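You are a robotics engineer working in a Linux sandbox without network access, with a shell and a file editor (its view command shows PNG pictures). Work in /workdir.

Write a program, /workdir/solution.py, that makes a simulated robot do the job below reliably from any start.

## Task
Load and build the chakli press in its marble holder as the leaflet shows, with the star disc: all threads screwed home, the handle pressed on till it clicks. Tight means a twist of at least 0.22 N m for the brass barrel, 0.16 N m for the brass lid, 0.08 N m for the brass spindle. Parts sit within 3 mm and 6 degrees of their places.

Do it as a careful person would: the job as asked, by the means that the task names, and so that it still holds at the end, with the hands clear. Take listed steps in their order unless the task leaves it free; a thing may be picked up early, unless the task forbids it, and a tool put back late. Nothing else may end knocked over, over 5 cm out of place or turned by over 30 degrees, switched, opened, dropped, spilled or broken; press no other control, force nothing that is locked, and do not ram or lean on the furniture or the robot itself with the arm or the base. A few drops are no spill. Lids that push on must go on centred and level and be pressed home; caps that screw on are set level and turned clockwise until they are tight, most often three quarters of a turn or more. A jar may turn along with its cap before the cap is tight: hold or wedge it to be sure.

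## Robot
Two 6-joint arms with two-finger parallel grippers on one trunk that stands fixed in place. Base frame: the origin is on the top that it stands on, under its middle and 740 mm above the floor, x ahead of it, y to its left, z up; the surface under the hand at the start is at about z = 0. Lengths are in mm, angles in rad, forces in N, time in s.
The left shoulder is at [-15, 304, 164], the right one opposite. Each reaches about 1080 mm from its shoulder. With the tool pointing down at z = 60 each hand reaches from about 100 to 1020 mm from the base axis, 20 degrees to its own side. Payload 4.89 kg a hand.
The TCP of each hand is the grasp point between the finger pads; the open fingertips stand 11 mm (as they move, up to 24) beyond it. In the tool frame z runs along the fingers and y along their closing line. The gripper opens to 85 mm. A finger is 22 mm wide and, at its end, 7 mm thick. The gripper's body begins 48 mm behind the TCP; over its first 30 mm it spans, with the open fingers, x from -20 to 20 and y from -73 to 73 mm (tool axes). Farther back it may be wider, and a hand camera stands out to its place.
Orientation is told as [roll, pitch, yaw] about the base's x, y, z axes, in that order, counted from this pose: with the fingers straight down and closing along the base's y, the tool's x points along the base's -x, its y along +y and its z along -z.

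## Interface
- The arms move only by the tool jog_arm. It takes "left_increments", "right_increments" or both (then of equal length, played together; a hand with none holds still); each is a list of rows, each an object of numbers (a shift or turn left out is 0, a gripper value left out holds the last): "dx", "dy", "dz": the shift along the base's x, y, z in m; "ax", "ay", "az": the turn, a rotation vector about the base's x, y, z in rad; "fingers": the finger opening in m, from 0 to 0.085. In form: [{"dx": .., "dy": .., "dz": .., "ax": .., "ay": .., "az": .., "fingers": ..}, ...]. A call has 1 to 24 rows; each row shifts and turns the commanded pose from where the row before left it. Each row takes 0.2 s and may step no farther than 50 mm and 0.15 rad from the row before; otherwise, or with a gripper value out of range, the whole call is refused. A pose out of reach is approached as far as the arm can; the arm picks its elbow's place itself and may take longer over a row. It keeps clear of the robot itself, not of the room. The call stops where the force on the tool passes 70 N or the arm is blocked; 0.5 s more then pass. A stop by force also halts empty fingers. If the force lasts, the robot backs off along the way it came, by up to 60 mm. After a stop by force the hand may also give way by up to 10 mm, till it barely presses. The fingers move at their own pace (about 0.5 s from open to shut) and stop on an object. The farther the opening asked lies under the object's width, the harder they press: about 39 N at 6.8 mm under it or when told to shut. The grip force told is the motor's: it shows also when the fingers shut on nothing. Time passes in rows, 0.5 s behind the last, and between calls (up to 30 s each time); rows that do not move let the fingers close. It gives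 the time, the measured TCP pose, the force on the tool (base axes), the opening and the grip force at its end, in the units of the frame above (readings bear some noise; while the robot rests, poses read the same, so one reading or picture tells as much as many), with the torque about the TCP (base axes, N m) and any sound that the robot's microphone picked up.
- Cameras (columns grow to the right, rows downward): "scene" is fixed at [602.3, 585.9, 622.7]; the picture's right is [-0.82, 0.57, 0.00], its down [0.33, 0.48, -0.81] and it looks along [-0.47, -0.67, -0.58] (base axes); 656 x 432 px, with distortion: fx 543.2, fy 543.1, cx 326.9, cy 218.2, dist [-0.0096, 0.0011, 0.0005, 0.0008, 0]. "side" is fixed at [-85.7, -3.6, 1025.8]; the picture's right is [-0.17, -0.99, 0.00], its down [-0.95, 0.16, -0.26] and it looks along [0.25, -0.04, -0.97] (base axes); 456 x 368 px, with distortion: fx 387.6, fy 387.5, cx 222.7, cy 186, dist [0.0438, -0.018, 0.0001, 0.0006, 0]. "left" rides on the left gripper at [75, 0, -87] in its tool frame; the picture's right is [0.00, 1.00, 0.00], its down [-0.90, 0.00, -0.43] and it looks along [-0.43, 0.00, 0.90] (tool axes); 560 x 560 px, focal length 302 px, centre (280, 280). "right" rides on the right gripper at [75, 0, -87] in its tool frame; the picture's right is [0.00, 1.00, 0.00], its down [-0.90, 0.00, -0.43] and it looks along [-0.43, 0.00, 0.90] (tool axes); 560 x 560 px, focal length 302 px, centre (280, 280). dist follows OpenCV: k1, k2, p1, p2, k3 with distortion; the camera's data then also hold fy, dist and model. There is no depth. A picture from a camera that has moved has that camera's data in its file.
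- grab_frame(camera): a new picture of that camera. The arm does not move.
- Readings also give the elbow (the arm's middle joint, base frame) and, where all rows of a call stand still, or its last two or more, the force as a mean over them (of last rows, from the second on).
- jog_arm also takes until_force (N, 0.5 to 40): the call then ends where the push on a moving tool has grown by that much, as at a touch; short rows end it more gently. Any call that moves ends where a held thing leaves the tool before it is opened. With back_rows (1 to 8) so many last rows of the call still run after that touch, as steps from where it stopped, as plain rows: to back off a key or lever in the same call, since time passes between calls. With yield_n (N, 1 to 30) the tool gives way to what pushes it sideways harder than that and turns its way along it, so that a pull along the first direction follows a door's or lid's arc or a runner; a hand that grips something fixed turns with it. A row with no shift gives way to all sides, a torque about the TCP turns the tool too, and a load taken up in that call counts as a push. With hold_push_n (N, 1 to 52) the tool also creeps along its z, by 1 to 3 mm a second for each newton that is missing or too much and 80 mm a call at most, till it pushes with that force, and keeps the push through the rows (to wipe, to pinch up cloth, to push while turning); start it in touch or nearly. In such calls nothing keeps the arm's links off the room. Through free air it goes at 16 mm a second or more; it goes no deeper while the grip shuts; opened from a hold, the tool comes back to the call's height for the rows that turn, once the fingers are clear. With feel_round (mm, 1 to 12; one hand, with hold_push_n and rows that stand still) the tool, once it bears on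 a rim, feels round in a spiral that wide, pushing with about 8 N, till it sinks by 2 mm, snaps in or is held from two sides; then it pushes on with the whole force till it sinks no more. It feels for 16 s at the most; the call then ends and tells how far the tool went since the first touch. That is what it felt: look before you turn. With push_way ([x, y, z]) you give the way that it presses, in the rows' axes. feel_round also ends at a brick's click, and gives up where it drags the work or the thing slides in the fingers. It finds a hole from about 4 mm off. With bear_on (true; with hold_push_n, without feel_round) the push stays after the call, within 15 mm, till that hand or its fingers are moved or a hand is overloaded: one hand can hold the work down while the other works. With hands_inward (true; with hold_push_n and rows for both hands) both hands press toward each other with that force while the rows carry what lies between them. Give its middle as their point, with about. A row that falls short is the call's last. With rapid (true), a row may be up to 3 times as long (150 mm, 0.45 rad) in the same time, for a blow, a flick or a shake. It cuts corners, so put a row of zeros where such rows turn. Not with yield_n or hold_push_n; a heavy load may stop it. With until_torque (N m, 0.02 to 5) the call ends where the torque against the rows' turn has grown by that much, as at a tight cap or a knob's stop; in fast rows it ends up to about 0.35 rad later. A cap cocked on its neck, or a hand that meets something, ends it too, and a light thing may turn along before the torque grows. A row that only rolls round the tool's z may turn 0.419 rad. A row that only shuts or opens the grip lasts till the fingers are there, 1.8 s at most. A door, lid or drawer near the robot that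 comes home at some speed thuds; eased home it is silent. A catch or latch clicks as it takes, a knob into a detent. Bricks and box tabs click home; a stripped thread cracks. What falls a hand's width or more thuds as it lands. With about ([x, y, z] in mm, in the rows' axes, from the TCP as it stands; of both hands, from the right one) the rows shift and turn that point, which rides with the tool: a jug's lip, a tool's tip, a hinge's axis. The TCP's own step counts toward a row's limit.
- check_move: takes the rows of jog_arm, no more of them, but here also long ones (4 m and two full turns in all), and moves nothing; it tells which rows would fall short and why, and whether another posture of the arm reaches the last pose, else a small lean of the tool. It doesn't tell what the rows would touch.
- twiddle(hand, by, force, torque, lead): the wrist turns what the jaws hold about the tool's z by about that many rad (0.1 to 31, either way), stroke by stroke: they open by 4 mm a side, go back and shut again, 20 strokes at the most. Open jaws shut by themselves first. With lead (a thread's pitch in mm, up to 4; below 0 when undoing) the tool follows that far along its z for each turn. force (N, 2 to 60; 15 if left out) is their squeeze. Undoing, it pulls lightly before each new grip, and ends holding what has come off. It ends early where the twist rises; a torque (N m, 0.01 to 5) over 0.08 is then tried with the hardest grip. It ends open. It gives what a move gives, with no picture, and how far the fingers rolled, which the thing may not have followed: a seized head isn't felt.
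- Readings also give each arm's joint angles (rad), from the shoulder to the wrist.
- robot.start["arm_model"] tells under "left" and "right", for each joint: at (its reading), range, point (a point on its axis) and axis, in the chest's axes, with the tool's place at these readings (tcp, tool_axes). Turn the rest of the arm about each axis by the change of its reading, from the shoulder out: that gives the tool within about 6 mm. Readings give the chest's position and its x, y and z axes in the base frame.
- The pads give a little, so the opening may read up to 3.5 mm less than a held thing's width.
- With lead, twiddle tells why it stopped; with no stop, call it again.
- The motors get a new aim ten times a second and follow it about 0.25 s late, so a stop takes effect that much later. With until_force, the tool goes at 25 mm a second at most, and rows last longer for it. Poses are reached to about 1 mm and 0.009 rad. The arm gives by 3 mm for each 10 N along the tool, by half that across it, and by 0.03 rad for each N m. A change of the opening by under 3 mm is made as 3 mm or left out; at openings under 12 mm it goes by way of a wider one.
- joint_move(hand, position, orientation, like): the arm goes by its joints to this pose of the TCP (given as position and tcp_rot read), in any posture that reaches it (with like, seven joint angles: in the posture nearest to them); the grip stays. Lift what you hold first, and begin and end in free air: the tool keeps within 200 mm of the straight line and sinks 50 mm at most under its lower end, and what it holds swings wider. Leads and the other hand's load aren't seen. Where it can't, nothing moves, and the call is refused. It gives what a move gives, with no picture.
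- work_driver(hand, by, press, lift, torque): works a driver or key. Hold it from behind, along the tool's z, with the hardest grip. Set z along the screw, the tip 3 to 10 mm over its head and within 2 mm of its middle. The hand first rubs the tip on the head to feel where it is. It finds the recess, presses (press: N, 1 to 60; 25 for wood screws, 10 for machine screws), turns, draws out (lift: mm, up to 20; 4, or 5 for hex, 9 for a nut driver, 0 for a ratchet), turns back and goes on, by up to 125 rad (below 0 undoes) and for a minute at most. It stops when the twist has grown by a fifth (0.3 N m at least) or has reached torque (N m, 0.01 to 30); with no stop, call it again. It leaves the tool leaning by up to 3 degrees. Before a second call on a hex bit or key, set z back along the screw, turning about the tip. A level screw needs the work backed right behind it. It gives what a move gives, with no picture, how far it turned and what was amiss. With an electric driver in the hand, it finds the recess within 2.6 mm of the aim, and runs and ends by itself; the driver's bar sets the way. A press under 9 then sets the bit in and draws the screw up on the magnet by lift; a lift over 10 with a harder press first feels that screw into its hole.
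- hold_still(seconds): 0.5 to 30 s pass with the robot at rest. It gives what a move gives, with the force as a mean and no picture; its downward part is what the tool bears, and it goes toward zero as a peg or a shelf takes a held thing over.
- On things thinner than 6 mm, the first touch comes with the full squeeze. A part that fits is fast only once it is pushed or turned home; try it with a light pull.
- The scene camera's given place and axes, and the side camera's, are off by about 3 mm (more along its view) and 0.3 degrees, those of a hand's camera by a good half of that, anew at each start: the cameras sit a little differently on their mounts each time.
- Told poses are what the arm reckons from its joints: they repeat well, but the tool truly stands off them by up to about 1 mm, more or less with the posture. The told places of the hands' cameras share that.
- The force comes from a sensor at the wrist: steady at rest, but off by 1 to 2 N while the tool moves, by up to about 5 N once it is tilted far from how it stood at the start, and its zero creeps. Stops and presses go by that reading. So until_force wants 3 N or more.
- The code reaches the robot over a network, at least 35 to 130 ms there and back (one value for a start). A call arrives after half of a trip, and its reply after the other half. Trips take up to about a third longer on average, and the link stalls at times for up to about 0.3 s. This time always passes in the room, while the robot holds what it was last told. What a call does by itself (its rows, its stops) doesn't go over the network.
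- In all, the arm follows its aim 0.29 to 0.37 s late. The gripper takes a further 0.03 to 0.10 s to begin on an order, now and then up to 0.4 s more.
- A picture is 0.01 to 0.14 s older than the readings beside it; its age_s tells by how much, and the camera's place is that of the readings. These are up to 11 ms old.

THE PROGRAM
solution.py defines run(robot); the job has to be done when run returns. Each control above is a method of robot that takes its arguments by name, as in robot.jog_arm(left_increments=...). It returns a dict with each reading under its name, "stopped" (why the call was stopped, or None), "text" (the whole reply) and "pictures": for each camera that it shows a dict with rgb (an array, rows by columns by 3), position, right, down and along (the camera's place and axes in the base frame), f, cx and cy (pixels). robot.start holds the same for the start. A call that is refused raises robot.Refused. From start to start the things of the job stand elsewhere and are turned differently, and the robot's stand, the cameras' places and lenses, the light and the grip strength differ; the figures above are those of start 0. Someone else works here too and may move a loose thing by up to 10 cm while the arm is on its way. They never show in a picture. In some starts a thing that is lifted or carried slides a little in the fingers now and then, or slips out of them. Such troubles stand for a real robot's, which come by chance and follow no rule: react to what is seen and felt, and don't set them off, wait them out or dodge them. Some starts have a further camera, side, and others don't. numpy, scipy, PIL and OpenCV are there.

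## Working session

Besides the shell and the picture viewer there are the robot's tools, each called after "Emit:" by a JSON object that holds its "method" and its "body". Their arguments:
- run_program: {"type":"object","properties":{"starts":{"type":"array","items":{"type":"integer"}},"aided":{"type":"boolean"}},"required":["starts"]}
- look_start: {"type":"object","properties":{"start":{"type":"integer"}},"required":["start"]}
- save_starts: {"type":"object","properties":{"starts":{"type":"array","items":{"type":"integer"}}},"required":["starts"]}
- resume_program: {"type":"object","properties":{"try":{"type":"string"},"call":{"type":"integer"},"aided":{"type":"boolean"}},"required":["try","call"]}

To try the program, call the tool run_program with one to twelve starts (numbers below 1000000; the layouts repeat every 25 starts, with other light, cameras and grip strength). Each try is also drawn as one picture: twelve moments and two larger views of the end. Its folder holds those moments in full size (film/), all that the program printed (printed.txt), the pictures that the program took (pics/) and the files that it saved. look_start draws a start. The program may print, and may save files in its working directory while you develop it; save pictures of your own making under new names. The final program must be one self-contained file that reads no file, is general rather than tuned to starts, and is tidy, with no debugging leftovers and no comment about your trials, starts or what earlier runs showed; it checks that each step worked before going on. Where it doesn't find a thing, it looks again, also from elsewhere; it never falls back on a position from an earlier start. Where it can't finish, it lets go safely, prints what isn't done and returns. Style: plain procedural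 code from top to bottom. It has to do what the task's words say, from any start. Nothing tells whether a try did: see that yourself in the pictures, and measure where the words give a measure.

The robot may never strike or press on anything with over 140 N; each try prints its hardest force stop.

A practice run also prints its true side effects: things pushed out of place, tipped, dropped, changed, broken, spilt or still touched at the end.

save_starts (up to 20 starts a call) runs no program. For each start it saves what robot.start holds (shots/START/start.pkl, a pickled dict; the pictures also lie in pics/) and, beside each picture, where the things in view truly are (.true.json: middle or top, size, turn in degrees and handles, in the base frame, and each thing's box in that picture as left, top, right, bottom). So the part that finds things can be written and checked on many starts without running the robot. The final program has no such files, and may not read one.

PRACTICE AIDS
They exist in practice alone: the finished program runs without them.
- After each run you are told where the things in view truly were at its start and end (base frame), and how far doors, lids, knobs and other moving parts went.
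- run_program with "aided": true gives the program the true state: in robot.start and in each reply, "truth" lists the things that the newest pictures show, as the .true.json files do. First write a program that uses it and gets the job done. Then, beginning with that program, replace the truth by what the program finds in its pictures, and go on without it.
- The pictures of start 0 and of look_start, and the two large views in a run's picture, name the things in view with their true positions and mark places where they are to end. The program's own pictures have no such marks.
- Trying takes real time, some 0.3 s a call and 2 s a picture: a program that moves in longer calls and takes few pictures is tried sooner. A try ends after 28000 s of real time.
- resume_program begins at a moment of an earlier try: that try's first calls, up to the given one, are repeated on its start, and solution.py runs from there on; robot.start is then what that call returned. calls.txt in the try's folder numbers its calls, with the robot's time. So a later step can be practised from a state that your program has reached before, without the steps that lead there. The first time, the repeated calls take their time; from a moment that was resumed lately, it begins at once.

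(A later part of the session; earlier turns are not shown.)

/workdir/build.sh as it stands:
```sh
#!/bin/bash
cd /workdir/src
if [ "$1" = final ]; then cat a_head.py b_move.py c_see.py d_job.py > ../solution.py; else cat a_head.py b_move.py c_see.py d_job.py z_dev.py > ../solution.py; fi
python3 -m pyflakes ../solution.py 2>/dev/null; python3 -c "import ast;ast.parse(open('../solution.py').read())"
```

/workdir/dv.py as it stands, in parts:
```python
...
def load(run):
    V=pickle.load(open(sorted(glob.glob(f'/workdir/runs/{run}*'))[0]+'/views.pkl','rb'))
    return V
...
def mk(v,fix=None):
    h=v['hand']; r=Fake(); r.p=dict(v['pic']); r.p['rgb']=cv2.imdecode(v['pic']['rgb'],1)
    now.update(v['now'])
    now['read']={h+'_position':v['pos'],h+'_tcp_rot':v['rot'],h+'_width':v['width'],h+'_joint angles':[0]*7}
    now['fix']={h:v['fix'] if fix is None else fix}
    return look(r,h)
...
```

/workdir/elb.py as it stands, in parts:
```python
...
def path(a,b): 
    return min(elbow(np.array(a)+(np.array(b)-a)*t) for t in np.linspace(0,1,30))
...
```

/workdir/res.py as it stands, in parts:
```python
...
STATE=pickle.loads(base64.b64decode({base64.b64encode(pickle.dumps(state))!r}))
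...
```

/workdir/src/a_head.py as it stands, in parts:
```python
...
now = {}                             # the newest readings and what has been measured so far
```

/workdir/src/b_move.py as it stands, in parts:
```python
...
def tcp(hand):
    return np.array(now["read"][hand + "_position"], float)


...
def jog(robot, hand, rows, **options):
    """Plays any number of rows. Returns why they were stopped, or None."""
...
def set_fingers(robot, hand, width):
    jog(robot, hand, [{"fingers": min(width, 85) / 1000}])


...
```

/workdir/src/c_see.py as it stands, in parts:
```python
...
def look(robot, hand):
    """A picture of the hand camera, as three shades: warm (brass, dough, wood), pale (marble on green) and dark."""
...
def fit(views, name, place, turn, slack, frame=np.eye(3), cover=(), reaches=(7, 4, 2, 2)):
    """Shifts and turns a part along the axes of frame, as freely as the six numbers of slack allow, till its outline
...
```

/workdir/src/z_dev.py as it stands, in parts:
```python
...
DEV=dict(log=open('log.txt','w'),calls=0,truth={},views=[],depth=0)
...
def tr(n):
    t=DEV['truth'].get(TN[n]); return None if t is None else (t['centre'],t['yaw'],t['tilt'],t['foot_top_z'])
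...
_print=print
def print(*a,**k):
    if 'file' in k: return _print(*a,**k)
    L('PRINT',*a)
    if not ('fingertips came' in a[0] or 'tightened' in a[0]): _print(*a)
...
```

```bash
cd /workdir && ls runs | sed 's/_start.*//' | sort | uniq -c | tail -22; grep -l "free_disc NOTE" runs/*/log.txt; echo; grep -h "PRINT disc: fing" runs/0[34]*/log.txt | awk '{print $8}' | sort -n | uniq -c
```

```text
      4 028
     12 029
      4 030
     12 031
      1 032
      4 033
     12 034
      1 035
      1 036
      6 037
      6 038
      1 039
     12 040
     12 041
     10 042
      1 043
      1 044
     10 045
      1 046
      1 047
      1 048
     12 049
runs/048_start104/log.txt
runs/049_start109/log.txt
runs/049_start110/log.txt
runs/049_start113/log.txt
runs/049_start119/log.txt

      1 17.9
      1 18.0
      4 18.4
      3 18.5
      4 18.6
      5 18.7
      7 18.8
      8 18.9
     12 19.0
      5 19.1
      3 19.2
      4 19.3
      1 19.4
      4 19.5
      1 19.6
      1 19.7
      2 19.8
      1 25.0
      1 25.7
      1 26.5
      1 26.8
      1 27.2
      1 34.1
```

```bash
cd /workdir && ./build.sh final && diff final_v1.py solution.py | head -400; ./build.sh
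```

```text
56a57
> PARTS["spare disc"] = PARTS["disc"]
266c267
<     return dict(eye=np.array(picture["position"]) + axes @ fix[:3], axes=axes @ Rotation.from_rotvec(fix[3:]).as_matrix(),
---
>     return dict(eye=picture["position"] + axes @ fix[:3], axes=axes @ Rotation.from_rotvec(fix[3:]).as_matrix(),
338c339
<     """For each outline point: the point, its direction, how many pixels out the picture's edge lies, and if one does."""
---
>     """A part's outline points, their directions, how many pixels out the picture's edge lies, and if there is one."""
378c379,380
<             step = np.linalg.solve(slope.T * weight @ slope + np.diag(stiffness), slope.T * weight @ out - moved * stiffness)
---
>             weighed = slope.T * weight
>             step = np.linalg.solve(weighed @ slope + np.diag(stiffness), weighed @ out - moved * stiffness)
414c416,417
<     return [(np.r_[spot, part["foot"]], about_z(yaw)) for spot, _ in spots for yaw in np.arange(0, part.get("period", 0.1), 0.4)]
---
>     yaws = np.arange(0, part.get("period", 0.1), 0.4)
>     return [(np.r_[spot, part["foot"]], about_z(yaw)) for spot, _ in spots for yaw in yaws]
421a425
>     ends = [(y * radii[end], way) for way, end in ((-1, 0), (1, -1)) for y in (-0.5, -0.2, 0.2, 0.5)]
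423,424c427
<                     + [(0, y * radii[end], way * (half + out)) for way, end in ((-1, 0), (1, -1)) for y in (-0.5, -0.2, 0.2, 0.5)]
<                     for out in (-3, 5))
---
>                     + [(0, y, way * (half + out)) for y, way in ends] for out in (-3, 5))
427c430,431
<     return [(np.r_[spot, height] - half * turn[:, 2], turn) for spot, turn in likely_places(view, name, turns, inner, outer, height)]
---
>     spots = likely_places(view, name, turns, inner, outer, height)
>     return [(np.r_[spot, height] - half * turn[:, 2], turn) for spot, turn in spots]
445c449,450
<     around, along = np.meshgrid(np.arctan2(eye[1], eye[0]) + np.linspace(-1, 1, 40), np.arange(20, 66, 0.25), indexing="ij")
---
>     facing = np.arctan2(eye[1], eye[0])
>     around, along = np.meshgrid(facing + np.linspace(-1, 1, 40), np.arange(20, 66, 0.25), indexing="ij")
465c470,471
<         found += [fit([view], name, *guess, [20, 20, 8, 0.05, 0.05, 0.3], cover=cover) for guess in lying_guesses(view, name)]
---
>         slack = [20, 20, 8, 0.05, 0.05, 0.3]
>         found += [fit([view], name, *guess, slack, cover=cover) for guess in lying_guesses(view, name)]
467c473,474
<              and -20 < lowest_of(name, place, turn) < 45 and (name != "disc" or has_star(view, place, turn))]
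---
>              and -20 < lowest_of(name, place, turn) < 45
>              and ("disc" not in name or has_star(view, place, turn) == (name == "disc"))]
539,541c546,556
<     """The bodies of the parts that were last seen waiting, but for one at this spot."""
<     return [body for name in now["to do"][1:] if name in now["seen"]
<             and np.linalg.norm((now["seen"][name][0] - spot)[:2]) > 20 for body in body_of(name, *now["seen"][name])]
---
>     """The bodies of the spare discs and the waiting parts as they were last seen, but for one at this spot."""
>     return [body for name in now["to do"][1:] + ["spare disc"] for place, turn in now["seen"].get(name, [])
>             if np.linalg.norm((place - spot)[:2]) > 20 for body in body_of(name, place, turn)]
> 
> 
> def note_neighbours(view, hand, name):
>     """Notes where a view shows the things that share a tray with this part."""
>     for other in WORK[hand][WORK[hand].index(name) + 1:] + ["spare disc"] * (name == "disc"):
>         found = sightings(view, other)[:4 if other == "spare disc" else 1]
>         if found:
>             now["seen"][other] = [(np.r_[place[:2], max(place[2], 4)], turn) for place, turn, _ in found]
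569,570c584,585
<     fits = [(place, turn, share) for place, turn, share in fits if share > 0.6 and -5 < lowest_of(name, place, turn) < 36
<             and (name != "disc" or has_star(views[0], place, turn))]
---
>     fits = [(place, turn, share) for place, turn, share in fits if share > 0.6
>             and -5 < lowest_of(name, place, turn) < 36 and (name != "disc" or has_star(views[0], place, turn))]
590,592c605
<         for other in set(now["to do"][1:]) & set(WORK[hand]):
<             for place, turn, _ in sightings(overview, other)[:1]:
<                 now["seen"][other] = np.r_[place[:2], max(place[2], 4)], turn
---
>         note_neighbours(overview, hand, name)
623c636
<     """Poses that a part can be taken with, the usual ones first."""
---
>     """Poses that a part can be taken with, the usual ones first. On a tilted part the fingers close across the tilt."""
627d639
<     lean = Rotation.align_vectors([axis], [UP])[0].as_matrix()
630,635c642,646
<     first = usual + (wrap(yaw_of(lean.T @ turn) - usual, part["period"]) if "period" in part else 0)
<     poses = []
<     for yaw in first + SIDE[hand] * np.array(offs):
<         roll, pitch, turned = Rotation.from_matrix(lean @ about_z(yaw)).as_euler("xyz")
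<         poses.append(np.r_[place + part["grip"] * axis, roll, pitch, yaw + wrap(turned - yaw, 2 * np.pi)])
<     return poses
---
>     yaws = usual + (wrap(yaw_of(turn) - usual, part["period"]) if "period" in part else 0) + SIDE[hand] * np.array(offs)
>     dips = [round(part["width"] / 2 * abs(axis @ about_z(yaw)[:, 1])) for yaw in yaws]
>     pads = place + (part["grip"] - 17) * axis
>     order = [k for k in np.argsort(dips, kind="stable") if dips[k] <= min(dips) + 3]
>     return [level(pads, pads[2] + 17 - dips[k], yaws[k]) for k in order]
653c664
< def best_pose(robot, hand, name, poses, start, blocked=()):
---
> def best_pose(robot, hand, name, poses, start, failed=()):
655c666
<     the roomiest; poses like those that were found blocked come last. None if none is in reach."""
---
>     the roomiest; poses like those that have failed come last. None if none is in reach."""
657,660c668,682
<         alike = [abs(wrap(pose[5] - other[5], np.pi)) < 0.5 and np.linalg.norm((pose - other)[:3]) < 12 for other in blocked]
<         return sum(alike), round(40 * abs(pose[3]) - min(clearance(hand, name, pose), 3))
<     return next((pose for pose in sorted(poses, key=drawback) if clearance(hand, name, pose) > (0 if abs(pose[4]) > 0.5 else -15)
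<                  and in_reach(robot, hand, route_to(hand, at_height(pose, start)) + [pose])), None)
---
>         alike = sum(abs(wrap(pose[5] - other[5], np.pi)) < 0.5 and np.linalg.norm((pose - other)[:3]) < 12
>                     for other in failed)
>         return alike, -round(min(clearance(hand, name, pose), 3))
>     for pose in sorted(poses, key=drawback):
>         has_room = clearance(hand, name, pose) > (0 if abs(pose[4]) > 0.5 else -15)
>         if has_room and in_reach(robot, hand, route_to(hand, at_height(pose, start)) + [pose]):
>             return pose
>     return None
> 
> 
> def hover(robot, hand, name, pose, height):
>     """Goes over a pose at this height, or higher if the hand has no room there. True once it is there."""
>     while height < safe_height() and clearance(hand, name, at_height(pose, height)) < 0:
>         height += 10
>     return travel(robot, hand, at_height(pose, height))
676a699,708
> def close_in(robot, hand, name, grip):
>     """Comes down from over a part to a pose and grips. True if the fingers have the part; if not, they open again."""
>     trim(robot, hand, grip[:3] - tcp(hand))
>     sink(robot, hand, grip[2], force=6, step=3)
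>     if tcp(hand)[2] < grip[2] + 6 and shut_on(robot, hand, name):
>         return True
>     set_fingers(robot, hand, PARTS[name]["gape"])
>     return False
> 
> 
685,686c717,718
<     fits = [fit([view], name, place - sag * UP, turn, [0, 0.7, 3, 0, 0, 0.02], about_z(wrist_yaw(hand)), reaches=(4, 3, 2))
<             for sag in tries]
---
>     slack, frame = [0, 0.7, 3, 0, 0, 0.02], about_z(wrist_yaw(hand))
>     fits = [fit([view], name, place - sag * UP, turn, slack, frame, reaches=(4, 3, 2)) for sag in tries]
690a723,736
> def hold_of(robot, hand, name, place, turn):
>     """How a part that has just been gripped at this place and turn sits in the hand."""
>     if turn[:, 2] @ hand_axes(hand)[:, 2] < 0:
>         place, turn = end_for_end(name, place, turn)
>     upright = turn[2, 2] > 0.999
>     now["from"].setdefault(name, place if upright else np.r_[place[:2], 4])
>     hold = dict(foot=(place - tcp(hand)) @ hand_axes(hand) * [1, 0, 1], turn=hand_axes(hand).T @ turn,
>                 upright=upright, taken=pose_of(hand))
>     if upright:
>         hold["turn"] = about_z(0 if name == "ring" else yaw_of(turn) - wrist_yaw(hand))
>         hold["bias"] = seen_sag(look(robot, hand), hand, name, hold, [0]) or 0
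>     return hold
> 
> 
693c739
<     part, blocked = PARTS[name], []
---
>     part, failed = PARTS[name], []
702,703c748,749
<         grip = best_pose(robot, hand, name, grips(hand, name, place, turn), start, blocked)
<         if grip is None or not travel(robot, hand, at_height(grip, start)):
---
>         grip = best_pose(robot, hand, name, grips(hand, name, place, turn), start, failed)
>         if grip is None or not hover(robot, hand, name, grip, start):
705,722c751,754
<         again, _, share = fit([look(robot, hand)], name, place, turn, [3, 3, 0, 0, 0, 0.03])
<         if share < 0.35 or np.linalg.norm(again - place) > 5:
<             continue
<         trim(robot, hand, grip[:3] - tcp(hand))
<         if sink(robot, hand, grip[2], force=6, step=3) and tcp(hand)[2] > grip[2] + 4:
<             blocked.append(grip)
<             continue
<         if shut_on(robot, hand, name):
<             if turn[:, 2] @ hand_axes(hand)[:, 2] < 0:
<                 place, turn = end_for_end(name, place, turn)
<             upright = turn[2, 2] > 0.999
<             now["from"].setdefault(name, place if upright else np.r_[place[:2], 4])
<             hold = dict(foot=(place - tcp(hand)) @ hand_axes(hand) * [1, 0, 1], upright=upright, taken=pose_of(hand),
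<                         turn=about_z(0 if name == "ring" else yaw_of(turn) - wrist_yaw(hand)) if upright else hand_axes(hand).T @ turn)
<             hold["bias"] = seen_sag(look(robot, hand), hand, name, hold, [0]) if upright else 0
<             if hold["bias"] is not None:
<                 return hold
<         set_fingers(robot, hand, part["gape"])
---
>         again, _, share = fit([look(robot, hand)], name, place, turn, [3, 3, 0, 0, 0, 0.03], cover=neighbours(place))
>         if share > 0.35 and np.linalg.norm(again - place) < 5 and close_in(robot, hand, name, grip):
>             return hold_of(robot, hand, name, place, turn)
>         failed.append(grip)
787c819
<     if down is None or not travel(robot, hand, at_height(down, down[2] + 35)):
---
>     if down is None or not hover(robot, hand, name, down, down[2] + 35):
789c821
<         travel(robot, hand, at_height(down, down[2] + 35))
---
>         hover(robot, hand, name, down, down[2] + 35)
874a907,915
> def deliver(robot, hand, name, hold):
>     """Sets the held part in if it is upright and will go in, or else puts it back. True if it is in."""
>     placed = hold["upright"] and carry_in(robot, hand, name, hold)
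>     if not placed and has_load(robot, hand):
>         put_back(robot, hand, name, hold)
>     now["carry"] = None
>     return placed
> 
> 
938c979
<     """Screws or presses home a part that has been set in, lets go and checks its height. Returns what is amiss, or None."""
---
>     """Screws or presses home a part that is in, lets go and checks its height. Returns what is amiss, or None."""
949c990,991
<     if name != "dough":     # the dough is not to be pressed: the piston, felt for from just above, shows that it is down
---
>     # The dough is not to be pressed: the piston, felt for from just above, shows that it is down.
>     if name != "dough":
957a1000,1016
> def free_disc(robot, hand):
>     """Frees a disc that has wedged aslant in the ring. The ring is let down over the disc's stand, which lifts the
>     disc level from below, and is then set in the holder again. True once it sits there."""
>     place, turn = np.r_[now["axis"], PARTS["ring"]["home"]], about_z(now["socket"])
>     grip = grips(hand, "ring", place, turn)[0]
>     rise(robot, hand, safe_height())
>     set_fingers(robot, hand, PARTS["ring"]["gape"])
>     if not hover(robot, hand, "ring", grip, grip[2] + 20) or not close_in(robot, hand, "ring", grip):
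>         return False
>     hold = hold_of(robot, hand, "ring", place, turn)
>     now["top"], now["carry"] = 22, 135
>     over_stand = holding_pose(hold, np.r_[now["from"]["disc"][:2], 4], USUAL[hand])
>     if hover(robot, hand, "ring", over_stand, over_stand[2] + 20):
>         sink(robot, hand, over_stand[2])
>     return deliver(robot, hand, "ring", hold) and make_fast(robot, hand, "ring") is None
> 
> 
960c1019
<     amiss = None
---
>     amiss = "it could not be set in its place"
965,971c1024,1029
<         placed = hold["upright"] and carry_in(robot, hand, name, hold)
<         if not placed and has_load(robot, hand):
<             put_back(robot, hand, name, hold)
<         now["carry"] = None
<         amiss = make_fast(robot, hand, name) if placed else "it could not be set in its place"
<         if placed and (amiss is None or name != "ring"):
<             break
---
>         if deliver(robot, hand, name, hold):
>             amiss = make_fast(robot, hand, name)
>             if amiss and name == "disc" and free_disc(robot, hand):
>                 amiss = make_fast(robot, hand, name)
>             if amiss is None or name != "ring":
>                 break
```

```bash
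cd /workdir && for f in runs/0{29,31,34,37,38,40,42,45,49}_*/log.txt; do a=$(grep -E "PRINT disc: fing" $f | head -1 | awk '{print $8}'); b=$(awk '/=====/{on=($0~"disc")} on' $f | grep -E "^\[[0-9]+\] +sink .* to 5[0-9]\." | head -1 | sed -E 's/ r\[[^]]*\]//; s/ +/ /g'); t=$(grep -E "take disc" $f | head -1 | sed -E 's/.* (w[0-9.]+ g[0-9.]+).*/\1/'); echo "$(basename $(dirname $f)) $a | $t | $b"; done
```

```text
029_start12  | w44.0 g23.4 | [78] sink False to 54.8 p[150.9, -11.5, 54.4] F[-0.4, 0.3, -0.1] T[-0.03, -0.06, 0.0] w44.0 g23.1
029_start15  | w43.9 g35.1 | [80] sink True to 54.8 p[182.8, 7.0, 54.8] F[-0.1, -1.5, 0.2] T[0.22, -0.04, 0.02] w43.9 g36.0
029_start16  |  | 
029_start17  |  | 
029_start19  | w44.0 g23.9 | [78] sink False to 54.8 p[200.7, -11.1, 55.2] F[-0.2, -0.5, -0.4] T[0.06, -0.03, -0.01] w44.0 g24.0
029_start20  | w43.9 g27.7 | [76] sink False to 54.8 p[172.0, 20.5, 54.7] F[-0.3, -0.4, 0.0] T[0.04, -0.05, 0.02] w43.9 g27.0
029_start22  | w43.9 g17.5 | [76] sink False to 54.8 p[145.1, 26.6, 54.6] F[-0.4, 0.3, 0.5] T[-0.04, -0.06, 0.02] w43.9 g17.4
029_start23  | w44.1 g23.0 | [77] sink False to 54.8 p[151.7, 10.9, 54.8] F[0.1, 0.4, 0.6] T[-0.05, 0.0, 0.0] w44.1 g22.8
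029_start24  | w44.0 g25.6 | [77] sink False to 54.8 p[179.5, 8.3, 55.0] F[-0.8, -0.5, -0.2] T[0.06, -0.09, 0.03] w44.0 g25.3
029_start5  | w43.9 g34.0 | [96] sink False to 55.0 p[173.4, -14.5, 54.8] F[0.3, -0.7, 1.0] T[0.1, 0.03, -0.01] w42.8 g22.2
029_start8  | w43.9 g22.4 | [77] sink False to 54.8 p[152.1, -26.8, 55.0] F[0.0, -0.4, -0.3] T[0.05, 0.02, 0.01] w43.9 g22.3
029_start9  | w44.1 g31.2 | [76] sink False to 54.8 p[135.0, 11.9, 54.0] F[-0.3, -0.1, 0.9] T[0.03, -0.02, 0.02] w44.1 g30.7
031_start25  | w44.1 g21.5 | [81] sink False to 54.8 p[180.1, -0.4, 54.3] F[-0.4, -0.1, -0.7] T[0.0, -0.05, 0.0] w44.1 g22.0
031_start26  | w43.9 g30.7 | [88] sink False to 54.8 p[189.6, -10.5, 55.0] F[-0.3, -0.1, 0.1] T[0.05, -0.04, -0.02] w43.6 g29.9
031_start27  | w43.6 g15.2 | [78] sink False to 54.9 p[167.7, 12.2, 54.4] F[0.4, -0.5, 0.3] T[0.08, 0.07, 0.02] w43.6 g15.4
031_start28  | w44.0 g22.1 | [81] sink False to 54.8 p[139.3, 5.1, 55.2] F[0.2, 0.1, -0.1] T[-0.01, 0.01, 0.01] w44.0 g22.2
031_start29  | w44.0 g26.5 | [85] sink False to 54.8 p[151.3, -10.1, 54.5] F[-0.1, -0.2, -0.1] T[0.03, -0.02, -0.01] w44.0 g26.1
031_start30  | w44.0 g19.3 | [77] sink False to 54.8 p[173.3, -13.7, 54.5] F[0.0, 0.4, 0.8] T[-0.06, -0.03, -0.03] w44.0 g19.4
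031_start31  | w44.0 g20.4 | [84] sink False to 54.8 p[145.6, 21.4, 54.6] F[-0.2, 0.1, 0.1] T[-0.01, -0.02, 0.01] w44.0 g21.1
031_start32  |  | 
031_start33  | w44.1 g19.0 | [99] sink False to 54.8 p[152.1, -27.8, 54.7] F[0.1, -0.2, -0.3] T[0.01, -0.01, 0.0] w44.1 g19.4
031_start34  | w44.0 g25.2 | [77] sink False to 54.8 p[137.8, 11.6, 54.4] F[-0.4, 0.3, 0.5] T[-0.08, -0.04, 0.01] w44.0 g25.0
031_start35  | w44.0 g20.8 | [78] sink False to 54.8 p[181.9, 9.6, 54.3] F[0.0, -0.3, -1.2] T[0.06, 0.01, 0.0] w44.0 g20.7
031_start36  | w44.0 g19.2 | [77] sink True to 54.8 p[181.1, 1.2, 54.8] F[-0.2, 0.0, 0.2] T[0.0, -0.02, 0.01] w44.0 g20.0
034_start41 18.4 | w44.2 g18.9 | [99] sink False to 54.8 p[152.5, -14.2, 54.6] F[-0.1, -0.6, -0.3] T[0.1, -0.04, 0.02] w44.2 g19.4
034_start42 19.4 | w43.9 g23.3 | [79] sink False to 54.8 p[169.0, 7.1, 54.9] F[1.0, 0.0, 0.2] T[-0.01, 0.14, 0.0] w43.9 g23.6
034_start43 18.8 | w43.9 g36.9 | [80] sink False to 54.8 p[181.7, -20.6, 54.7] F[-0.9, 0.0, -0.1] T[0.0, -0.11, 0.0] w43.9 g36.6
034_start44 19.1 | w43.9 g22.5 | [99] sink False to 54.8 p[200.8, -10.5, 54.3] F[0.8, -0.9, -0.2] T[0.1, 0.13, 0.02] w43.9 g21.9
034_start45 18.6 | w44.0 g25.7 | [80] sink False to 54.8 p[169.5, 21.3, 55.0] F[0.3, -0.3, 0.8] T[0.06, 0.04, 0.02] w44.0 g25.7
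034_start46 19.0 | w44.1 g19.5 | [91] sink False to 54.8 p[152.0, -5.0, 55.1] F[0.0, 0.2, 0.5] T[-0.04, 0.0, 0.02] w44.1 g20.0
034_start47 19.1 | w44.0 g19.4 | [81] sink False to 54.8 p[147.5, 25.8, 54.7] F[-0.2, 0.1, 0.4] T[-0.05, -0.04, -0.01] w44.0 g19.5
034_start48 19.2 | w44.0 g21.0 | [100] sink False to 54.8 p[150.5, 12.0, 54.7] F[0.4, 0.5, 0.6] T[-0.05, 0.07, 0.02] w44.0 g21.0
034_start49 18.8 | w43.9 g20.3 | [79] sink False to 54.8 p[178.9, 6.0, 54.2] F[0.1, 0.3, -0.2] T[-0.05, 0.02, 0.0] w43.9 g20.5
034_start50 19.0 | w43.9 g32.8 | [80] sink False to 54.8 p[180.5, 3.6, 54.8] F[0.2, -0.2, 0.3] T[0.0, 0.02, 0.01] w43.7 g26.1
034_start51 18.7 | w43.9 g18.6 | [80] sink False to 54.8 p[189.8, -7.5, 54.8] F[0.4, -0.2, 0.0] T[0.02, 0.05, 0.01] w43.9 g19.0
034_start52 19.5 | w43.6 g16.8 | [81] sink False to 54.9 p[174.3, 15.8, 54.6] F[-0.1, 0.2, -0.2] T[-0.03, 0.0, 0.02] w43.6 g16.5
037_start53 19.1 | w43.9 g17.5 | [86] sink False to 54.8 p[139.2, 5.7, 54.9] F[0.0, 0.4, 0.5] T[-0.06, -0.04, 0.01] w43.9 g18.2
037_start54 18.7 | w44.1 g16.6 | [79] sink False to 54.8 p[148.8, -5.6, 54.6] F[0.0, 0.0, -0.3] T[0.02, -0.01, 0.02] w44.1 g16.6
037_start55 19.0 | w44.0 g17.8 | [77] sink False to 54.8 p[175.4, -13.9, 54.1] F[-0.2, 0.7, -0.2] T[-0.1, -0.01, 0.0] w44.0 g17.8
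037_start56 19.0 | w44.1 g24.5 | [84] sink False to 54.8 p[144.3, 22.4, 55.1] F[-0.3, 0.2, 0.0] T[-0.02, -0.05, 0.02] w44.1 g23.8
037_start57 18.6 | w44.0 g17.4 | [82] sink False to 54.8 p[146.4, 1.8, 54.7] F[0.4, -0.5, 0.8] T[0.07, 0.05, -0.01] w44.0 g18.0
037_start58 19.1 | w43.9 g23.8 | [81] sink False to 54.8 p[152.6, -25.2, 54.6] F[-0.2, 0.8, 0.4] T[-0.12, -0.01, 0.01] w43.9 g23.7
038_start59 18.0 | w44.1 g17.3 | [134] sink False to 54.8 p[135.4, 11.9, 55.1] F[0.1, -0.1, 0.0] T[0.01, 0.03, 0.0] w44.1 g16.1
038_start60 19.2 | w44.0 g16.8 | [78] sink False to 54.8 p[180.6, 8.2, 54.7] F[0.2, 0.0, -0.4] T[-0.01, 0.04, 0.02] w44.0 g17.6
038_start61 18.9 | w44.1 g17.7 | [75] sink False to 54.8 p[179.5, 1.5, 54.6] F[0.2, 0.1, 0.2] T[-0.01, 0.03, 0.01] w44.1 g18.3
038_start62 19.0 | w43.9 g22.9 | [83] sink False to 54.8 p[150.9, -9.1, 55.2] F[1.0, 0.5, 0.2] T[-0.11, 0.11, 0.01] w43.9 g22.3
038_start63 19.0 | w43.9 g22.8 | [80] sink False to 54.8 p[142.3, 14.9, 55.3] F[0.2, 0.3, 0.5] T[-0.05, 0.01, 0.01] w43.9 g22.8
038_start64 18.8 | w44.0 g17.6 | [79] sink False to 54.8 p[178.3, 9.0, 54.9] F[-0.4, 0.1, 0.4] T[-0.04, -0.07, 0.01] w44.0 g17.4
040_start65 19.0 | w44.1 g16.2 | [82] sink False to 54.8 p[185.2, 6.8, 54.6] F[0.3, -0.7, 0.4] T[0.06, 0.03, 0.0] w44.1 g16.5
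040_start66 19.6 | w44.0 g18.3 | [79] sink False to 54.8 p[151.1, -11.5, 54.7] F[0.0, 0.1, -0.1] T[-0.01, -0.01, 0.0] w44.0 g18.1
040_start67 18.6 | w44.0 g20.7 | [80] sink False to 54.8 p[166.3, 5.8, 54.5] F[-0.2, 0.0, -0.1] T[-0.02, 0.0, 0.0] w44.0 g20.7
040_start68 19.2 | w44.0 g26.5 | [80] sink False to 54.8 p[183.1, -22.0, 54.6] F[0.1, -0.9, 0.2] T[0.12, 0.01, 0.0] w44.0 g26.4
040_start69 18.9 | w44.0 g29.8 | [77] sink False to 54.8 p[199.5, -12.0, 55.0] F[-0.2, -0.8, 0.7] T[0.12, -0.05, 0.0] w44.0 g29.9
040_start70 19.3 | w44.0 g23.5 | [77] sink False to 54.8 p[171.9, 20.0, 54.7] F[0.0, -0.2, -0.1] T[0.02, 0.01, 0.01] w44.0 g24.0
040_start71 18.7 | w43.9 g24.1 | [83] sink False to 54.8 p[150.2, -3.4, 55.0] F[0.6, 0.1, 0.3] T[0.01, 0.11, 0.03] w43.9 g24.6
040_start72 18.7 | w44.0 g23.2 | [80] sink False to 54.8 p[145.4, 25.9, 54.6] F[0.5, -0.6, 0.8] T[0.08, 0.09, 0.03] w44.0 g23.3
040_start73 18.9 | w43.9 g23.9 | [81] sink False to 54.8 p[154.2, 13.8, 54.5] F[-0.1, -0.4, 0.3] T[0.05, -0.01, 0.02] w43.9 g24.2
040_start74 19.3 | w44.0 g27.6 | [77] sink False to 54.8 p[178.3, 8.6, 54.8] F[-0.1, 0.0, -0.1] T[0.01, -0.04, 0.01] w44.0 g27.4
040_start75 19.0 | w44.0 g16.0 | [79] sink False to 54.8 p[181.1, 2.5, 54.8] F[-0.4, 0.2, 0.3] T[-0.02, -0.07, 0.01] w44.0 g16.0
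040_start76 18.4 | w44.0 g19.6 | [81] sink False to 54.8 p[185.9, -12.7, 54.1] F[-0.6, -0.4, 0.7] T[0.05, -0.1, 0.01] w44.0 g20.4
042_start89  | w44.0 g24.1 | 
042_start90 19.0 | w44.0 g32.0 | [218] sink False to 54.9 p[182.5, 7.7, 55.2] F[-0.3, -0.6, 0.3] T[0.06, -0.03, 0.0] w43.5 g25.5
042_start91  |  | 
042_start92 34.1 | w43.9 g23.0 | [104] sink False to 54.8 p[169.3, 4.6, 55.0] F[0.9, 0.1, 0.6] T[-0.02, 0.11, 0.01] w43.9 g23.2
042_start93  | w44.0 g22.9 | 
042_start94 19.8 | w44.0 g20.9 | [166] sink False to 54.8 p[201.3, -10.7, 54.9] F[-0.2, -0.2, 0.6] T[0.02, -0.04, 0.01] w44.0 g20.8
042_start95 18.8 | w43.9 g19.4 | [143] sink False to 54.8 p[171.0, 21.8, 54.4] F[-0.5, -0.2, -0.5] T[0.02, -0.07, 0.0] w43.9 g18.9
042_start96  |  | 
042_start97  | w44.1 g20.4 | 
042_start98 18.5 | w44.1 g23.1 | [106] sink False to 54.8 p[151.4, 13.3, 54.3] F[0.2, 0.0, -0.8] T[0.03, 0.03, 0.01] w44.1 g22.6
045_start100 18.5 | w43.9 g21.0 | [103] sink False to 54.8 p[180.8, 1.2, 54.9] F[-0.4, -0.4, 0.8] T[0.03, -0.04, -0.02] w43.9 g20.6
045_start101 19.5 | w43.9 g21.6 | [81] sink False to 54.8 p[189.1, -7.8, 54.8] F[-0.1, -0.2, 0.5] T[-0.01, -0.01, 0.01] w43.9 g21.2
045_start102 19.0 | w43.6 g22.7 | [107] sink False to 54.9 p[171.7, 16.7, 54.3] F[-0.6, -0.5, 0.7] T[0.11, -0.09, 0.03] w43.6 g23.2
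045_start103 19.5 | w44.0 g23.4 | [85] sink False to 54.8 p[138.6, 4.0, 54.7] F[-1.0, -0.6, 0.2] T[0.06, -0.14, 0.0] w44.0 g22.9
045_start104 25.7 | w44.0 g24.2 | [106] sink False to 54.8 p[151.3, -5.0, 54.5] F[0.1, 0.0, -0.5] T[0.04, 0.01, -0.03] w44.0 g22.6
045_start105 19.5 | w43.9 g17.8 | [103] sink False to 54.8 p[176.3, -14.0, 54.7] F[0.2, 0.2, 0.1] T[-0.04, 0.02, 0.01] w43.9 g17.6
045_start106 19.0 | w43.9 g17.1 | [81] sink False to 54.8 p[147.9, 21.8, 55.3] F[0.1, 0.1, -0.2] T[-0.03, 0.01, 0.02] w43.9 g16.9
045_start107 18.4 | w43.9 g20.6 | [81] sink False to 54.8 p[146.0, 1.5, 54.9] F[-0.5, -0.2, -0.1] T[0.03, -0.07, 0.0] w43.9 g20.2
045_start108 18.6 | w44.0 g20.6 | [80] sink False to 54.8 p[152.0, -27.1, 54.4] F[0.4, -0.4, 0.5] T[0.06, 0.05, 0.02] w44.0 g20.9
045_start99 18.8 | w43.9 g19.7 | [79] sink False to 54.8 p[176.9, 8.7, 55.1] F[-0.2, 0.4, 0.5] T[-0.09, -0.02, 0.02] w43.9 g19.5
049_start109 25.0 | w43.9 g27.4 | [81] sink False to 54.8 p[137.6, 10.8, 55.2] F[0.4, 0.0, 0.0] T[0.0, 0.05, 0.0] w43.9 g27.8
049_start110 26.8 | w44.1 g21.9 | [80] sink False to 54.8 p[183.6, 8.6, 54.4] F[1.0, -0.4, -0.1] T[0.05, 0.15, 0.0] w44.1 g21.6
049_start111 19.0 | w44.0 g29.3 | [80] sink False to 55.0 p[179.9, 1.9, 54.6] F[0.8, 0.6, 0.4] T[-0.1, 0.11, 0.02] w42.8 g22.2
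049_start112 18.4 | w44.0 g26.0 | [85] sink False to 54.8 p[151.8, -10.6, 54.3] F[0.2, 0.2, -0.2] T[-0.06, 0.06, 0.01] w44.0 g20.6
049_start113 26.5 | w44.0 g24.3 | [79] sink False to 54.8 p[142.2, 15.0, 54.9] F[-0.5, 0.3, 0.0] T[-0.04, -0.07, 0.01] w44.0 g24.7
049_start114 19.7 | w43.9 g22.4 | [78] sink False to 54.8 p[177.2, 8.9, 54.6] F[-0.4, -0.4, 1.5] T[0.02, -0.04, 0.0] w43.9 g22.9
049_start115 19.3 | w43.9 g33.5 | [99] sink False to 54.8 p[182.8, 4.9, 55.1] F[0.0, -0.6, 0.6] T[0.07, -0.01, 0.01] w43.9 g33.4
049_start116 18.9 | w44.0 g16.5 | [80] sink False to 54.8 p[149.9, -13.6, 54.8] F[0.1, -0.2, -0.4] T[0.02, 0.02, 0.01] w44.0 g15.5
049_start117 18.8 | w44.1 g22.9 | [80] sink False to 54.8 p[166.6, 6.3, 54.4] F[0.2, 0.0, 0.2] T[0.0, 0.01, 0.01] w44.1 g23.0
049_start118 18.9 | w43.9 g19.1 | [84] sink False to 54.8 p[181.7, -22.0, 54.2] F[-0.5, -0.3, -0.7] T[0.05, -0.08, 0.0] w43.9 g19.3
049_start119 27.2 | w44.0 g19.6 | [195] sink False to 54.8 p[184.0, -18.0, 54.7] F[-0.2, -0.2, -0.2] T[0.04, -0.03, 0.01] w44.0 g19.4
049_start120 18.9 | w44.1 g24.2 | [80] sink False to 54.8 p[173.0, 21.7, 54.7] F[-0.1, 0.4, -0.2] T[-0.06, -0.02, 0.02] w44.1 g24.2
```

```bash
cd /workdir && cat dv.py res.py mk.sh build.sh; grep -n "" runs/049_start109/calls.txt | sed -n 74,90p | cut -c1-160
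```

```text
import pickle,glob,sys
import numpy as np,cv2,mont
exec(open('/workdir/src/a_head.py').read()+open('/workdir/src/b_move.py').read()+open('/workdir/src/c_see.py').read()+open('/workdir/src/d_job.py').read())
np.set_printoptions(precision=2,suppress=True,linewidth=220)
TN=dict(holder='marble holder',ring='brass ring',disc='star disc',barrel='brass barrel',dough='chilled dough log',piston='brass piston',lid='brass lid',spindle='brass spindle',handle='wooden handle')
def load(run):
    V=pickle.load(open(sorted(glob.glob(f'/workdir/runs/{run}*'))[0]+'/views.pkl','rb'))
    return V
class Fake:
    def grab_frame(s,camera): return {'pictures':{camera:s.p}}
def mk(v,fix=None):
    h=v['hand']; r=Fake(); r.p=dict(v['pic']); r.p['rgb']=cv2.imdecode(v['pic']['rgb'],1)
    now.update(v['now'])
    now['read']={h+'_position':v['pos'],h+'_tcp_rot':v['rot'],h+'_width':v['width'],h+'_joint angles':[0]*7}
    now['fix']={h:v['fix'] if fix is None else fix}
    return look(r,h)
def true_pose(v,n):
    t=v['truth'][TN[n]]; return np.r_[t['centre'][:2],t['foot_top_z'][0]],about_z(np.radians(t['yaw']))
def crop(view,center,r=60,size=480,marks=(),shade=None):
    c=project(view,np.asarray(center,float)); k=size/(2*r)
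    M=np.array([[k,0,size/2-k*c[0]],[0,k,size/2-k*c[1]]])
    im=np.ascontiguousarray(view['picture']['rgb'][:,:,::-1]) if shade is None else cv2.cvtColor(np.clip(view[shade]*300+50,0,255).astype('u1'),cv2.COLOR_GRAY2BGR)
    im=cv2.warpAffine(im,M,(size,size),flags=cv2.INTER_CUBIC)
    for pts,col in marks:
        for p in pts: cv2.circle(im,tuple(np.rint((M@np.r_[p,1])*16).astype(int)),16,col,-1,cv2.LINE_AA,4)
    return im
def show_fit(view,name,place,turn,r=60,size=480,shade=None):
    P,n,out,found=edges(view,name,place,turn,2); uv=project(view,P)
    return crop(view,place+turn@[0,0,PARTS[name].get('height',22)/2],r,size,[(uv[::2],(255,0,0)),((uv+n*out[:,None])[found][::2],(0,0,255))],shade)
"""res.py RUN_START CALL [extra.py]: builds a solution that goes on from that call with the state of that try"""
import sys,pickle,subprocess,base64
V=pickle.load(open(f'/workdir/runs/{sys.argv[1]}/views.pkl','rb')); call=int(sys.argv[2])
v=[v for v in V if v['call']<=call][-1]; nxt=[v for v in V if v['call']>call][0]
state=dict(v['now']); state['carry']=None
for k in ('to do','top'): state[k]=nxt['now'][k]
state['from']={k:(p[0] if isinstance(p,tuple) else p) for k,p in state['from'].items()}
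body=f'''
import base64
STATE=pickle.loads(base64.b64decode({base64.b64encode(pickle.dumps(state))!r}))
STOP_AFTER=None
def _run(robot):
    now.update(STATE); now['read']=robot.start; to_do=now['to do']
    hand="right" if to_do[0] in WORK["right"] else "left"
    while to_do:
        h="right" if to_do[0] in WORK["right"] else "left"
        if h!=hand: hand=h; hand_over(robot,h); calibrate(robot,h)
        amiss=do_step(robot,h,to_do[0]); print(to_do[0],amiss)
        if amiss or to_do.pop(0)==STOP_AFTER: break
    rise(robot,hand,max(now["top"],90)+105)
'''+(open(sys.argv[3]).read() if len(sys.argv)>3 else '')
open('/workdir/tb.py','w').write(body); subprocess.run(['/workdir/mk.sh','tb.py'])
#!/bin/bash
# build a test program: library + dev helpers + given body
cd /workdir/src; cat a_head.py b_move.py c_see.py d_job.py z_dev.py /workdir/$1 > ../solution.py
#!/bin/bash
cd /workdir/src
if [ "$1" = final ]; then cat a_head.py b_move.py c_see.py d_job.py > ../solution.py; else cat a_head.py b_move.py c_see.py d_job.py z_dev.py > ../solution.py; fi
python3 -m pyflakes ../solution.py 2>/dev/null; python3 -c "import ast;ast.parse(open('../solution.py').read())"
74:74 97.9 s jog_arm
75:75 98.0 s grab_frame
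76:76 99.7 s jog_arm
77:77 100.6 s jog_arm
78:78 100.7 s grab_frame
79:79 102.4 s jog_arm
80:80 103.7 s jog_arm
81:81 105.0 s jog_arm
82:82 106.0 s jog_arm
83:83 107.1 s jog_arm
84:84 108.4 s jog_arm
85:85 109.2 s jog_arm
86:86 112.6 s jog_arm
87:87 114.2 s jog_arm
88:88 115.5 s jog_arm
89:89 116.4 s jog_arm
90:90 117.6 s jog_arm
```

```bash
cd /workdir && cat > x.py <<'E'
from dv import *
import re,os
rows=[]
for d in sorted(glob.glob('runs/0[34][0-9]_start*')):
    if not os.path.exists(d+'/views.pkl') or int(d[5:8])<34: continue
    log=open(d+'/log.txt').read()
    m=re.search(r'\[(\d+)\] PRINT disc: fingertips came down to ([\d.]+)',log)
    if not m: continue
    call=int(m[1]); felt=float(m[2])
    s=[x for x in re.finditer(r'\[(\d+)\] +set_in True foot \[([^\]]*)\] axis \[([^\]]*)\]',log) if int(x[1])<call][-1]
    foot=np.array(s[2].split(),float); axis=np.array(s[3].split(),float)
    V=[v for v in pickle.load(open(d+'/views.pkl','rb')) if v['call']<call and v['part']=='disc']
    v=V[-1]; view=mk(v)
    again,_,share=fit([view],'holder',now['holder'],np.eye(3),[3,3,0,0,0,0])
    dh=again-now['holder']
    print(d[5:],felt,'resid',foot[:2]-axis,'axis-holder',axis-now['holder'][:2],'again-holder',dh[:2],round(share,2),'miss',foot[:2]-axis-dh[:2],'socket',round(np.degrees(now['socket']))%60, '<<<' if felt>21 else '')
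E
python3 x.py
```

```text
034_start41 18.4 resid [0.3  0.12] axis-holder [ 0.61 -0.34] again-holder [-0.32 -0.21] 0.82 miss [0.62 0.33] socket 49 
034_start42 19.4 resid [-0.13 -0.13] axis-holder [-0.06  0.14] again-holder [-0.16 -0.23] 0.84 miss [0.03 0.1 ] socket 36 
034_start43 18.8 resid [-0.97  0.53] axis-holder [ 0.21 -0.68] again-holder [0.15 0.09] 0.82 miss [-1.12  0.44] socket 48 
034_start44 19.1 resid [0.21 0.15] axis-holder [ 0.28 -0.62] again-holder [ 0.44 -0.08] 0.83 miss [-0.23  0.23] socket 51 
034_start45 18.6 resid [-0.72  0.67] axis-holder [-0.33 -0.25] again-holder [ 0.37 -0.05] 0.83 miss [-1.09  0.72] socket 10 
034_start46 19.0 resid [ 0.02 -0.03] axis-holder [ 0.54 -0.15] again-holder [-0.05 -0.46] 0.82 miss [0.07 0.43] socket 8 
034_start47 19.1 resid [-0.03  0.19] axis-holder [ 0.64 -0.  ] again-holder [-0.41 -0.01] 0.81 miss [0.38 0.2 ] socket 13 
034_start48 19.2 resid [0.08 0.03] axis-holder [-0.45 -0.14] again-holder [-0.29  0.24] 0.82 miss [ 0.37 -0.21] socket 55 
034_start49 18.8 resid [0.23 0.1 ] axis-holder [ 0.12 -0.34] again-holder [-0.17  0.54] 0.78 miss [ 0.4  -0.44] socket 16 
034_start50 19.0 resid [0.25 0.17] axis-holder [-0.37  0.17] again-holder [-0.36  0.  ] 0.83 miss [0.61 0.17] socket 38 
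034_start51 18.7 resid [-0.46  0.33] axis-holder [0.64 0.18] again-holder [ 0.26 -0.09] 0.82 miss [-0.72  0.42] socket 2 
034_start52 19.5 resid [0.05 0.5 ] axis-holder [ 0.5  -0.34] again-holder [ 0.1  -0.37] 0.82 miss [-0.05  0.87] socket 19 
037_start53 19.1 resid [-0.01  0.45] axis-holder [ 0.37 -0.63] again-holder [ 0.21 -0.39] 0.84 miss [-0.22  0.84] socket 37 
037_start54 18.7 resid [ 0.23 -0.01] axis-holder [-0.48  0.26] again-holder [-0.15 -0.22] 0.83 miss [0.38 0.21] socket 29 
037_start55 19.0 resid [-0.08 -0.49] axis-holder [0.56 0.2 ] again-holder [ 0.58 -0.26] 0.83 miss [-0.66 -0.23] socket 9 
037_start56 19.0 resid [0.16 0.17] axis-holder [-0.49  0.03] again-holder [-0.36 -0.12] 0.78 miss [0.52 0.29] socket 47 
037_start57 18.6 resid [-0.1   0.08] axis-holder [ 0.38 -0.41] again-holder [-0.42  0.05] 0.82 miss [0.32 0.03] socket 32 
037_start58 19.1 resid [-0.06 -0.05] axis-holder [ 0.39 -0.41] again-holder [-0.04 -0.24] 0.82 miss [-0.02  0.19] socket 26 
038_start59 18.0 resid [1.23 0.14] axis-holder [-0.15 -0.06] again-holder [0.25 0.09] 0.8 miss [0.98 0.05] socket 28 
038_start60 19.2 resid [-0.49 -0.57] axis-holder [-0.33  0.09] again-holder [ 0.36 -0.05] 0.83 miss [-0.85 -0.52] socket 49 
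038_start61 18.9 resid [0.06 0.67] axis-holder [0.43 0.04] again-holder [-0.14  0.29] 0.8 miss [0.2  0.38] socket 11 
038_start62 19.0 resid [0.26 0.18] axis-holder [-0.25 -0.47] again-holder [-0.33  0.06] 0.81 miss [0.59 0.12] socket 21 
038_start63 19.0 resid [-0.76  0.66] axis-holder [ 0.27 -0.42] again-holder [-0.23  0.02] 0.82 miss [-0.53  0.64] socket 17 
038_start64 18.8 resid [-0.47  0.16] axis-holder [-0.07 -0.33] again-holder [-0.38 -0.01] 0.82 miss [-0.09  0.17] socket 32 
040_start65 19.0 resid [0.55 0.59] axis-holder [-0.35 -0.31] again-holder [-0.36 -0.08] 0.84 miss [0.91 0.67] socket 25 
040_start66 19.6 resid [0.45 0.12] axis-holder [-0.33 -0.62] again-holder [-0.48  0.02] 0.83 miss [0.93 0.1 ] socket 48 
040_start67 18.6 resid [-0.42  0.68] axis-holder [-0.17  0.08] again-holder [0.35 0.16] 0.81 miss [-0.77  0.52] socket 36 
040_start68 19.2 resid [-0.24  0.24] axis-holder [ 0.27 -0.48] again-holder [-0.11 -0.6 ] 0.81 miss [-0.13  0.84] socket 49 
040_start69 18.9 resid [0.41 0.46] axis-holder [-0.37 -0.24] again-holder [-0.11  0.4 ] 0.81 miss [0.52 0.06] socket 52 
040_start70 19.3 resid [-0.03  0.36] axis-holder [ 0.01 -0.34] again-holder [-0.06 -0.03] 0.82 miss [0.03 0.39] socket 12 
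040_start71 18.7 resid [-0.22 -0.21] axis-holder [0.03 0.3 ] again-holder [-0.58 -0.75] 0.82 miss [0.36 0.54] socket 9 
040_start72 18.7 resid [0.   0.44] axis-holder [-0.24 -0.41] again-holder [0.1  0.51] 0.8 miss [-0.1  -0.07] socket 13 
040_start73 18.9 resid [0.37 0.37] axis-holder [ 0.58 -0.06] again-holder [-0.24 -0.14] 0.84 miss [0.61 0.51] socket 54 
040_start74 19.3 resid [0.4  0.22] axis-holder [-0.5  -0.02] again-holder [-0.19 -0.37] 0.82 miss [0.59 0.59] socket 16 
040_start75 19.0 resid [-0.17 -0.4 ] axis-holder [-0.14 -0.75] again-holder [0.14 0.11] 0.82 miss [-0.31 -0.51] socket 37 
040_start76 18.4 resid [ 0.55 -0.43] axis-holder [-0.09 -0.66] again-holder [ 0.04 -0.09] 0.82 miss [ 0.51 -0.34] socket 1 
042_start90 19.0 resid [ 0.26 -0.06] axis-holder [-0.54 -0.03] again-holder [ 0.04 -0.14] 0.84 miss [0.22 0.08] socket 24 
042_start92 34.1 resid [0.44 0.32] axis-holder [-0.07 -0.5 ] again-holder [-0.26  0.14] 0.83 miss [0.7  0.18] socket 36 <<<
042_start94 19.8 resid [0.26 0.03] axis-holder [0.16 0.12] again-holder [-0.3  -0.14] 0.82 miss [0.56 0.17] socket 52 
042_start95 18.8 resid [-0.1  -0.06] axis-holder [-0.39 -0.13] again-holder [-0.01 -0.15] 0.81 miss [-0.09  0.09] socket 12 
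042_start98 18.5 resid [ 0.74 -0.04] axis-holder [-0.24  0.15] again-holder [ 0.59 -0.12] 0.82 miss [0.15 0.08] socket 55 
045_start100 18.5 resid [ 0.18 -0.18] axis-holder [-0.31 -0.23] again-holder [-0.03 -0.25] 0.83 miss [0.21 0.07] socket 37 
045_start101 19.5 resid [0.47 0.78] axis-holder [ 0.3  -0.21] again-holder [ 0.08 -0.18] 0.82 miss [0.39 0.96] socket 3 
045_start102 19.0 resid [-0.38 -0.06] axis-holder [-0.31 -0.02] again-holder [ 0.07 -0.39] 0.77 miss [-0.45  0.33] socket 20 
045_start103 19.5 resid [-0.7  -0.99] axis-holder [ 0.25 -0.04] again-holder [ 0.44 -0.48] 0.81 miss [-1.14 -0.51] socket 37 
045_start104 25.7 resid [0.3  0.21] axis-holder [ 0.45 -0.02] again-holder [-0.36 -0.37] 0.78 miss [0.66 0.58] socket 30 <<<
045_start105 19.5 resid [-0.12 -0.11] axis-holder [ 0.31 -0.41] again-holder [-0.45 -0.38] 0.83 miss [0.33 0.27] socket 9 
045_start106 19.0 resid [ 0.11 -0.53] axis-holder [ 0.58 -0.49] again-holder [-0.16  0.25] 0.82 miss [ 0.27 -0.78] socket 48 
045_start107 18.4 resid [-0.1   0.62] axis-holder [ 0.46 -0.54] again-holder [0.43 0.38] 0.84 miss [-0.53  0.24] socket 31 
045_start108 18.6 resid [ 0.   -0.29] axis-holder [ 0.08 -0.46] again-holder [0.11 0.26] 0.83 miss [-0.11 -0.55] socket 26 
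045_start99 18.8 resid [-0.66 -0.05] axis-holder [-0.49  0.13] again-holder [-0.12 -0.07] 0.83 miss [-0.54  0.02] socket 15 
048_start104 18.9 resid [-0.93 -0.63] axis-holder [-0. -0.] again-holder [-0.32 -0.42] 0.74 miss [-0.61 -0.21] socket 30 
049_start109 25.0 resid [-0.18  0.37] axis-holder [ 0.52 -0.14] again-holder [-0.45  0.53] 0.83 miss [ 0.27 -0.16] socket 28 <<<
049_start110 26.8 resid [0.47 0.37] axis-holder [ 0.31 -0.31] again-holder [-0.33  0.28] 0.83 miss [0.8  0.09] socket 50 <<<
049_start111 19.0 resid [ 0.   -0.02] axis-holder [ 0.26 -0.15] again-holder [0.4  0.07] 0.85 miss [-0.4  -0.09] socket 10 
049_start112 18.4 resid [-0.28 -0.3 ] axis-holder [0.07 0.37] again-holder [0.13 0.16] 0.82 miss [-0.41 -0.46] socket 20 
049_start113 26.5 resid [0.32 0.13] axis-holder [-0.37  0.19] again-holder [-0.14  0.32] 0.82 miss [ 0.46 -0.19] socket 17 <<<
049_start114 19.7 resid [0.07 0.05] axis-holder [-0.08 -0.18] again-holder [-0.31  0.35] 0.81 miss [ 0.38 -0.3 ] socket 32 
049_start115 19.3 resid [0.45 0.05] axis-holder [-0.4  -0.52] again-holder [ 0.13 -0.35] 0.83 miss [0.32 0.4 ] socket 24 
049_start116 18.9 resid [0.12 0.54] axis-holder [-0.3  -0.21] again-holder [0.09 0.1 ] 0.83 miss [0.03 0.44] socket 48 
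049_start117 18.8 resid [-0.68 -0.21] axis-holder [-0.24 -0.08] again-holder [-0.14 -0.27] 0.83 miss [-0.54  0.06] socket 37 
049_start118 18.9 resid [ 0.45 -0.75] axis-holder [-0.53 -0.36] again-holder [0.6  0.02] 0.83 miss [-0.15 -0.77] socket 48 
049_start119 27.2 resid [ 0.45 -0.27] axis-holder [ 0.14 -0.32] again-holder [ 0.08 -0.25] 0.8 miss [ 0.37 -0.02] socket 51 <<<
049_start120 18.9 resid [ 0.15 -0.32] axis-holder [0.1  0.32] again-holder [-0.17 -0.  ] 0.83 miss [ 0.32 -0.32] socket 12 
```

```bash
cd /workdir && cat > rel.sh <<'E'
#!/bin/bash
# rel.sh RUN_START CALL DX DY [release code]
cat > x_extra.py <<X
def _run(robot):
    now.update(STATE); now['read']=robot.start; h='right'; DEV['part']='disc'
    p0=tcp(h)
    if $3 or $4:
        jog(robot,h,[{'dx':0.003,'dy':0.003},{},{}]); d=(p0+[$3,$4,0]-tcp(h))/1000
        jog(robot,h,[{'dx':d[0],'dy':d[1]},{},{}])
    look(robot,h); p1=tcp(h)
    ${5:-set_fingers(robot,h,55)}
    jog(robot,h,[{}]*3)
    look(robot,h)
    _print('shift',p1-p0,'disc',tr('disc'),'ring',tr('ring'))
X
python3 res.py $1 $2 x_extra.py
E
chmod +x rel.sh; ./rel.sh 049_start109 81 0 0
```

```text
(no output)
```

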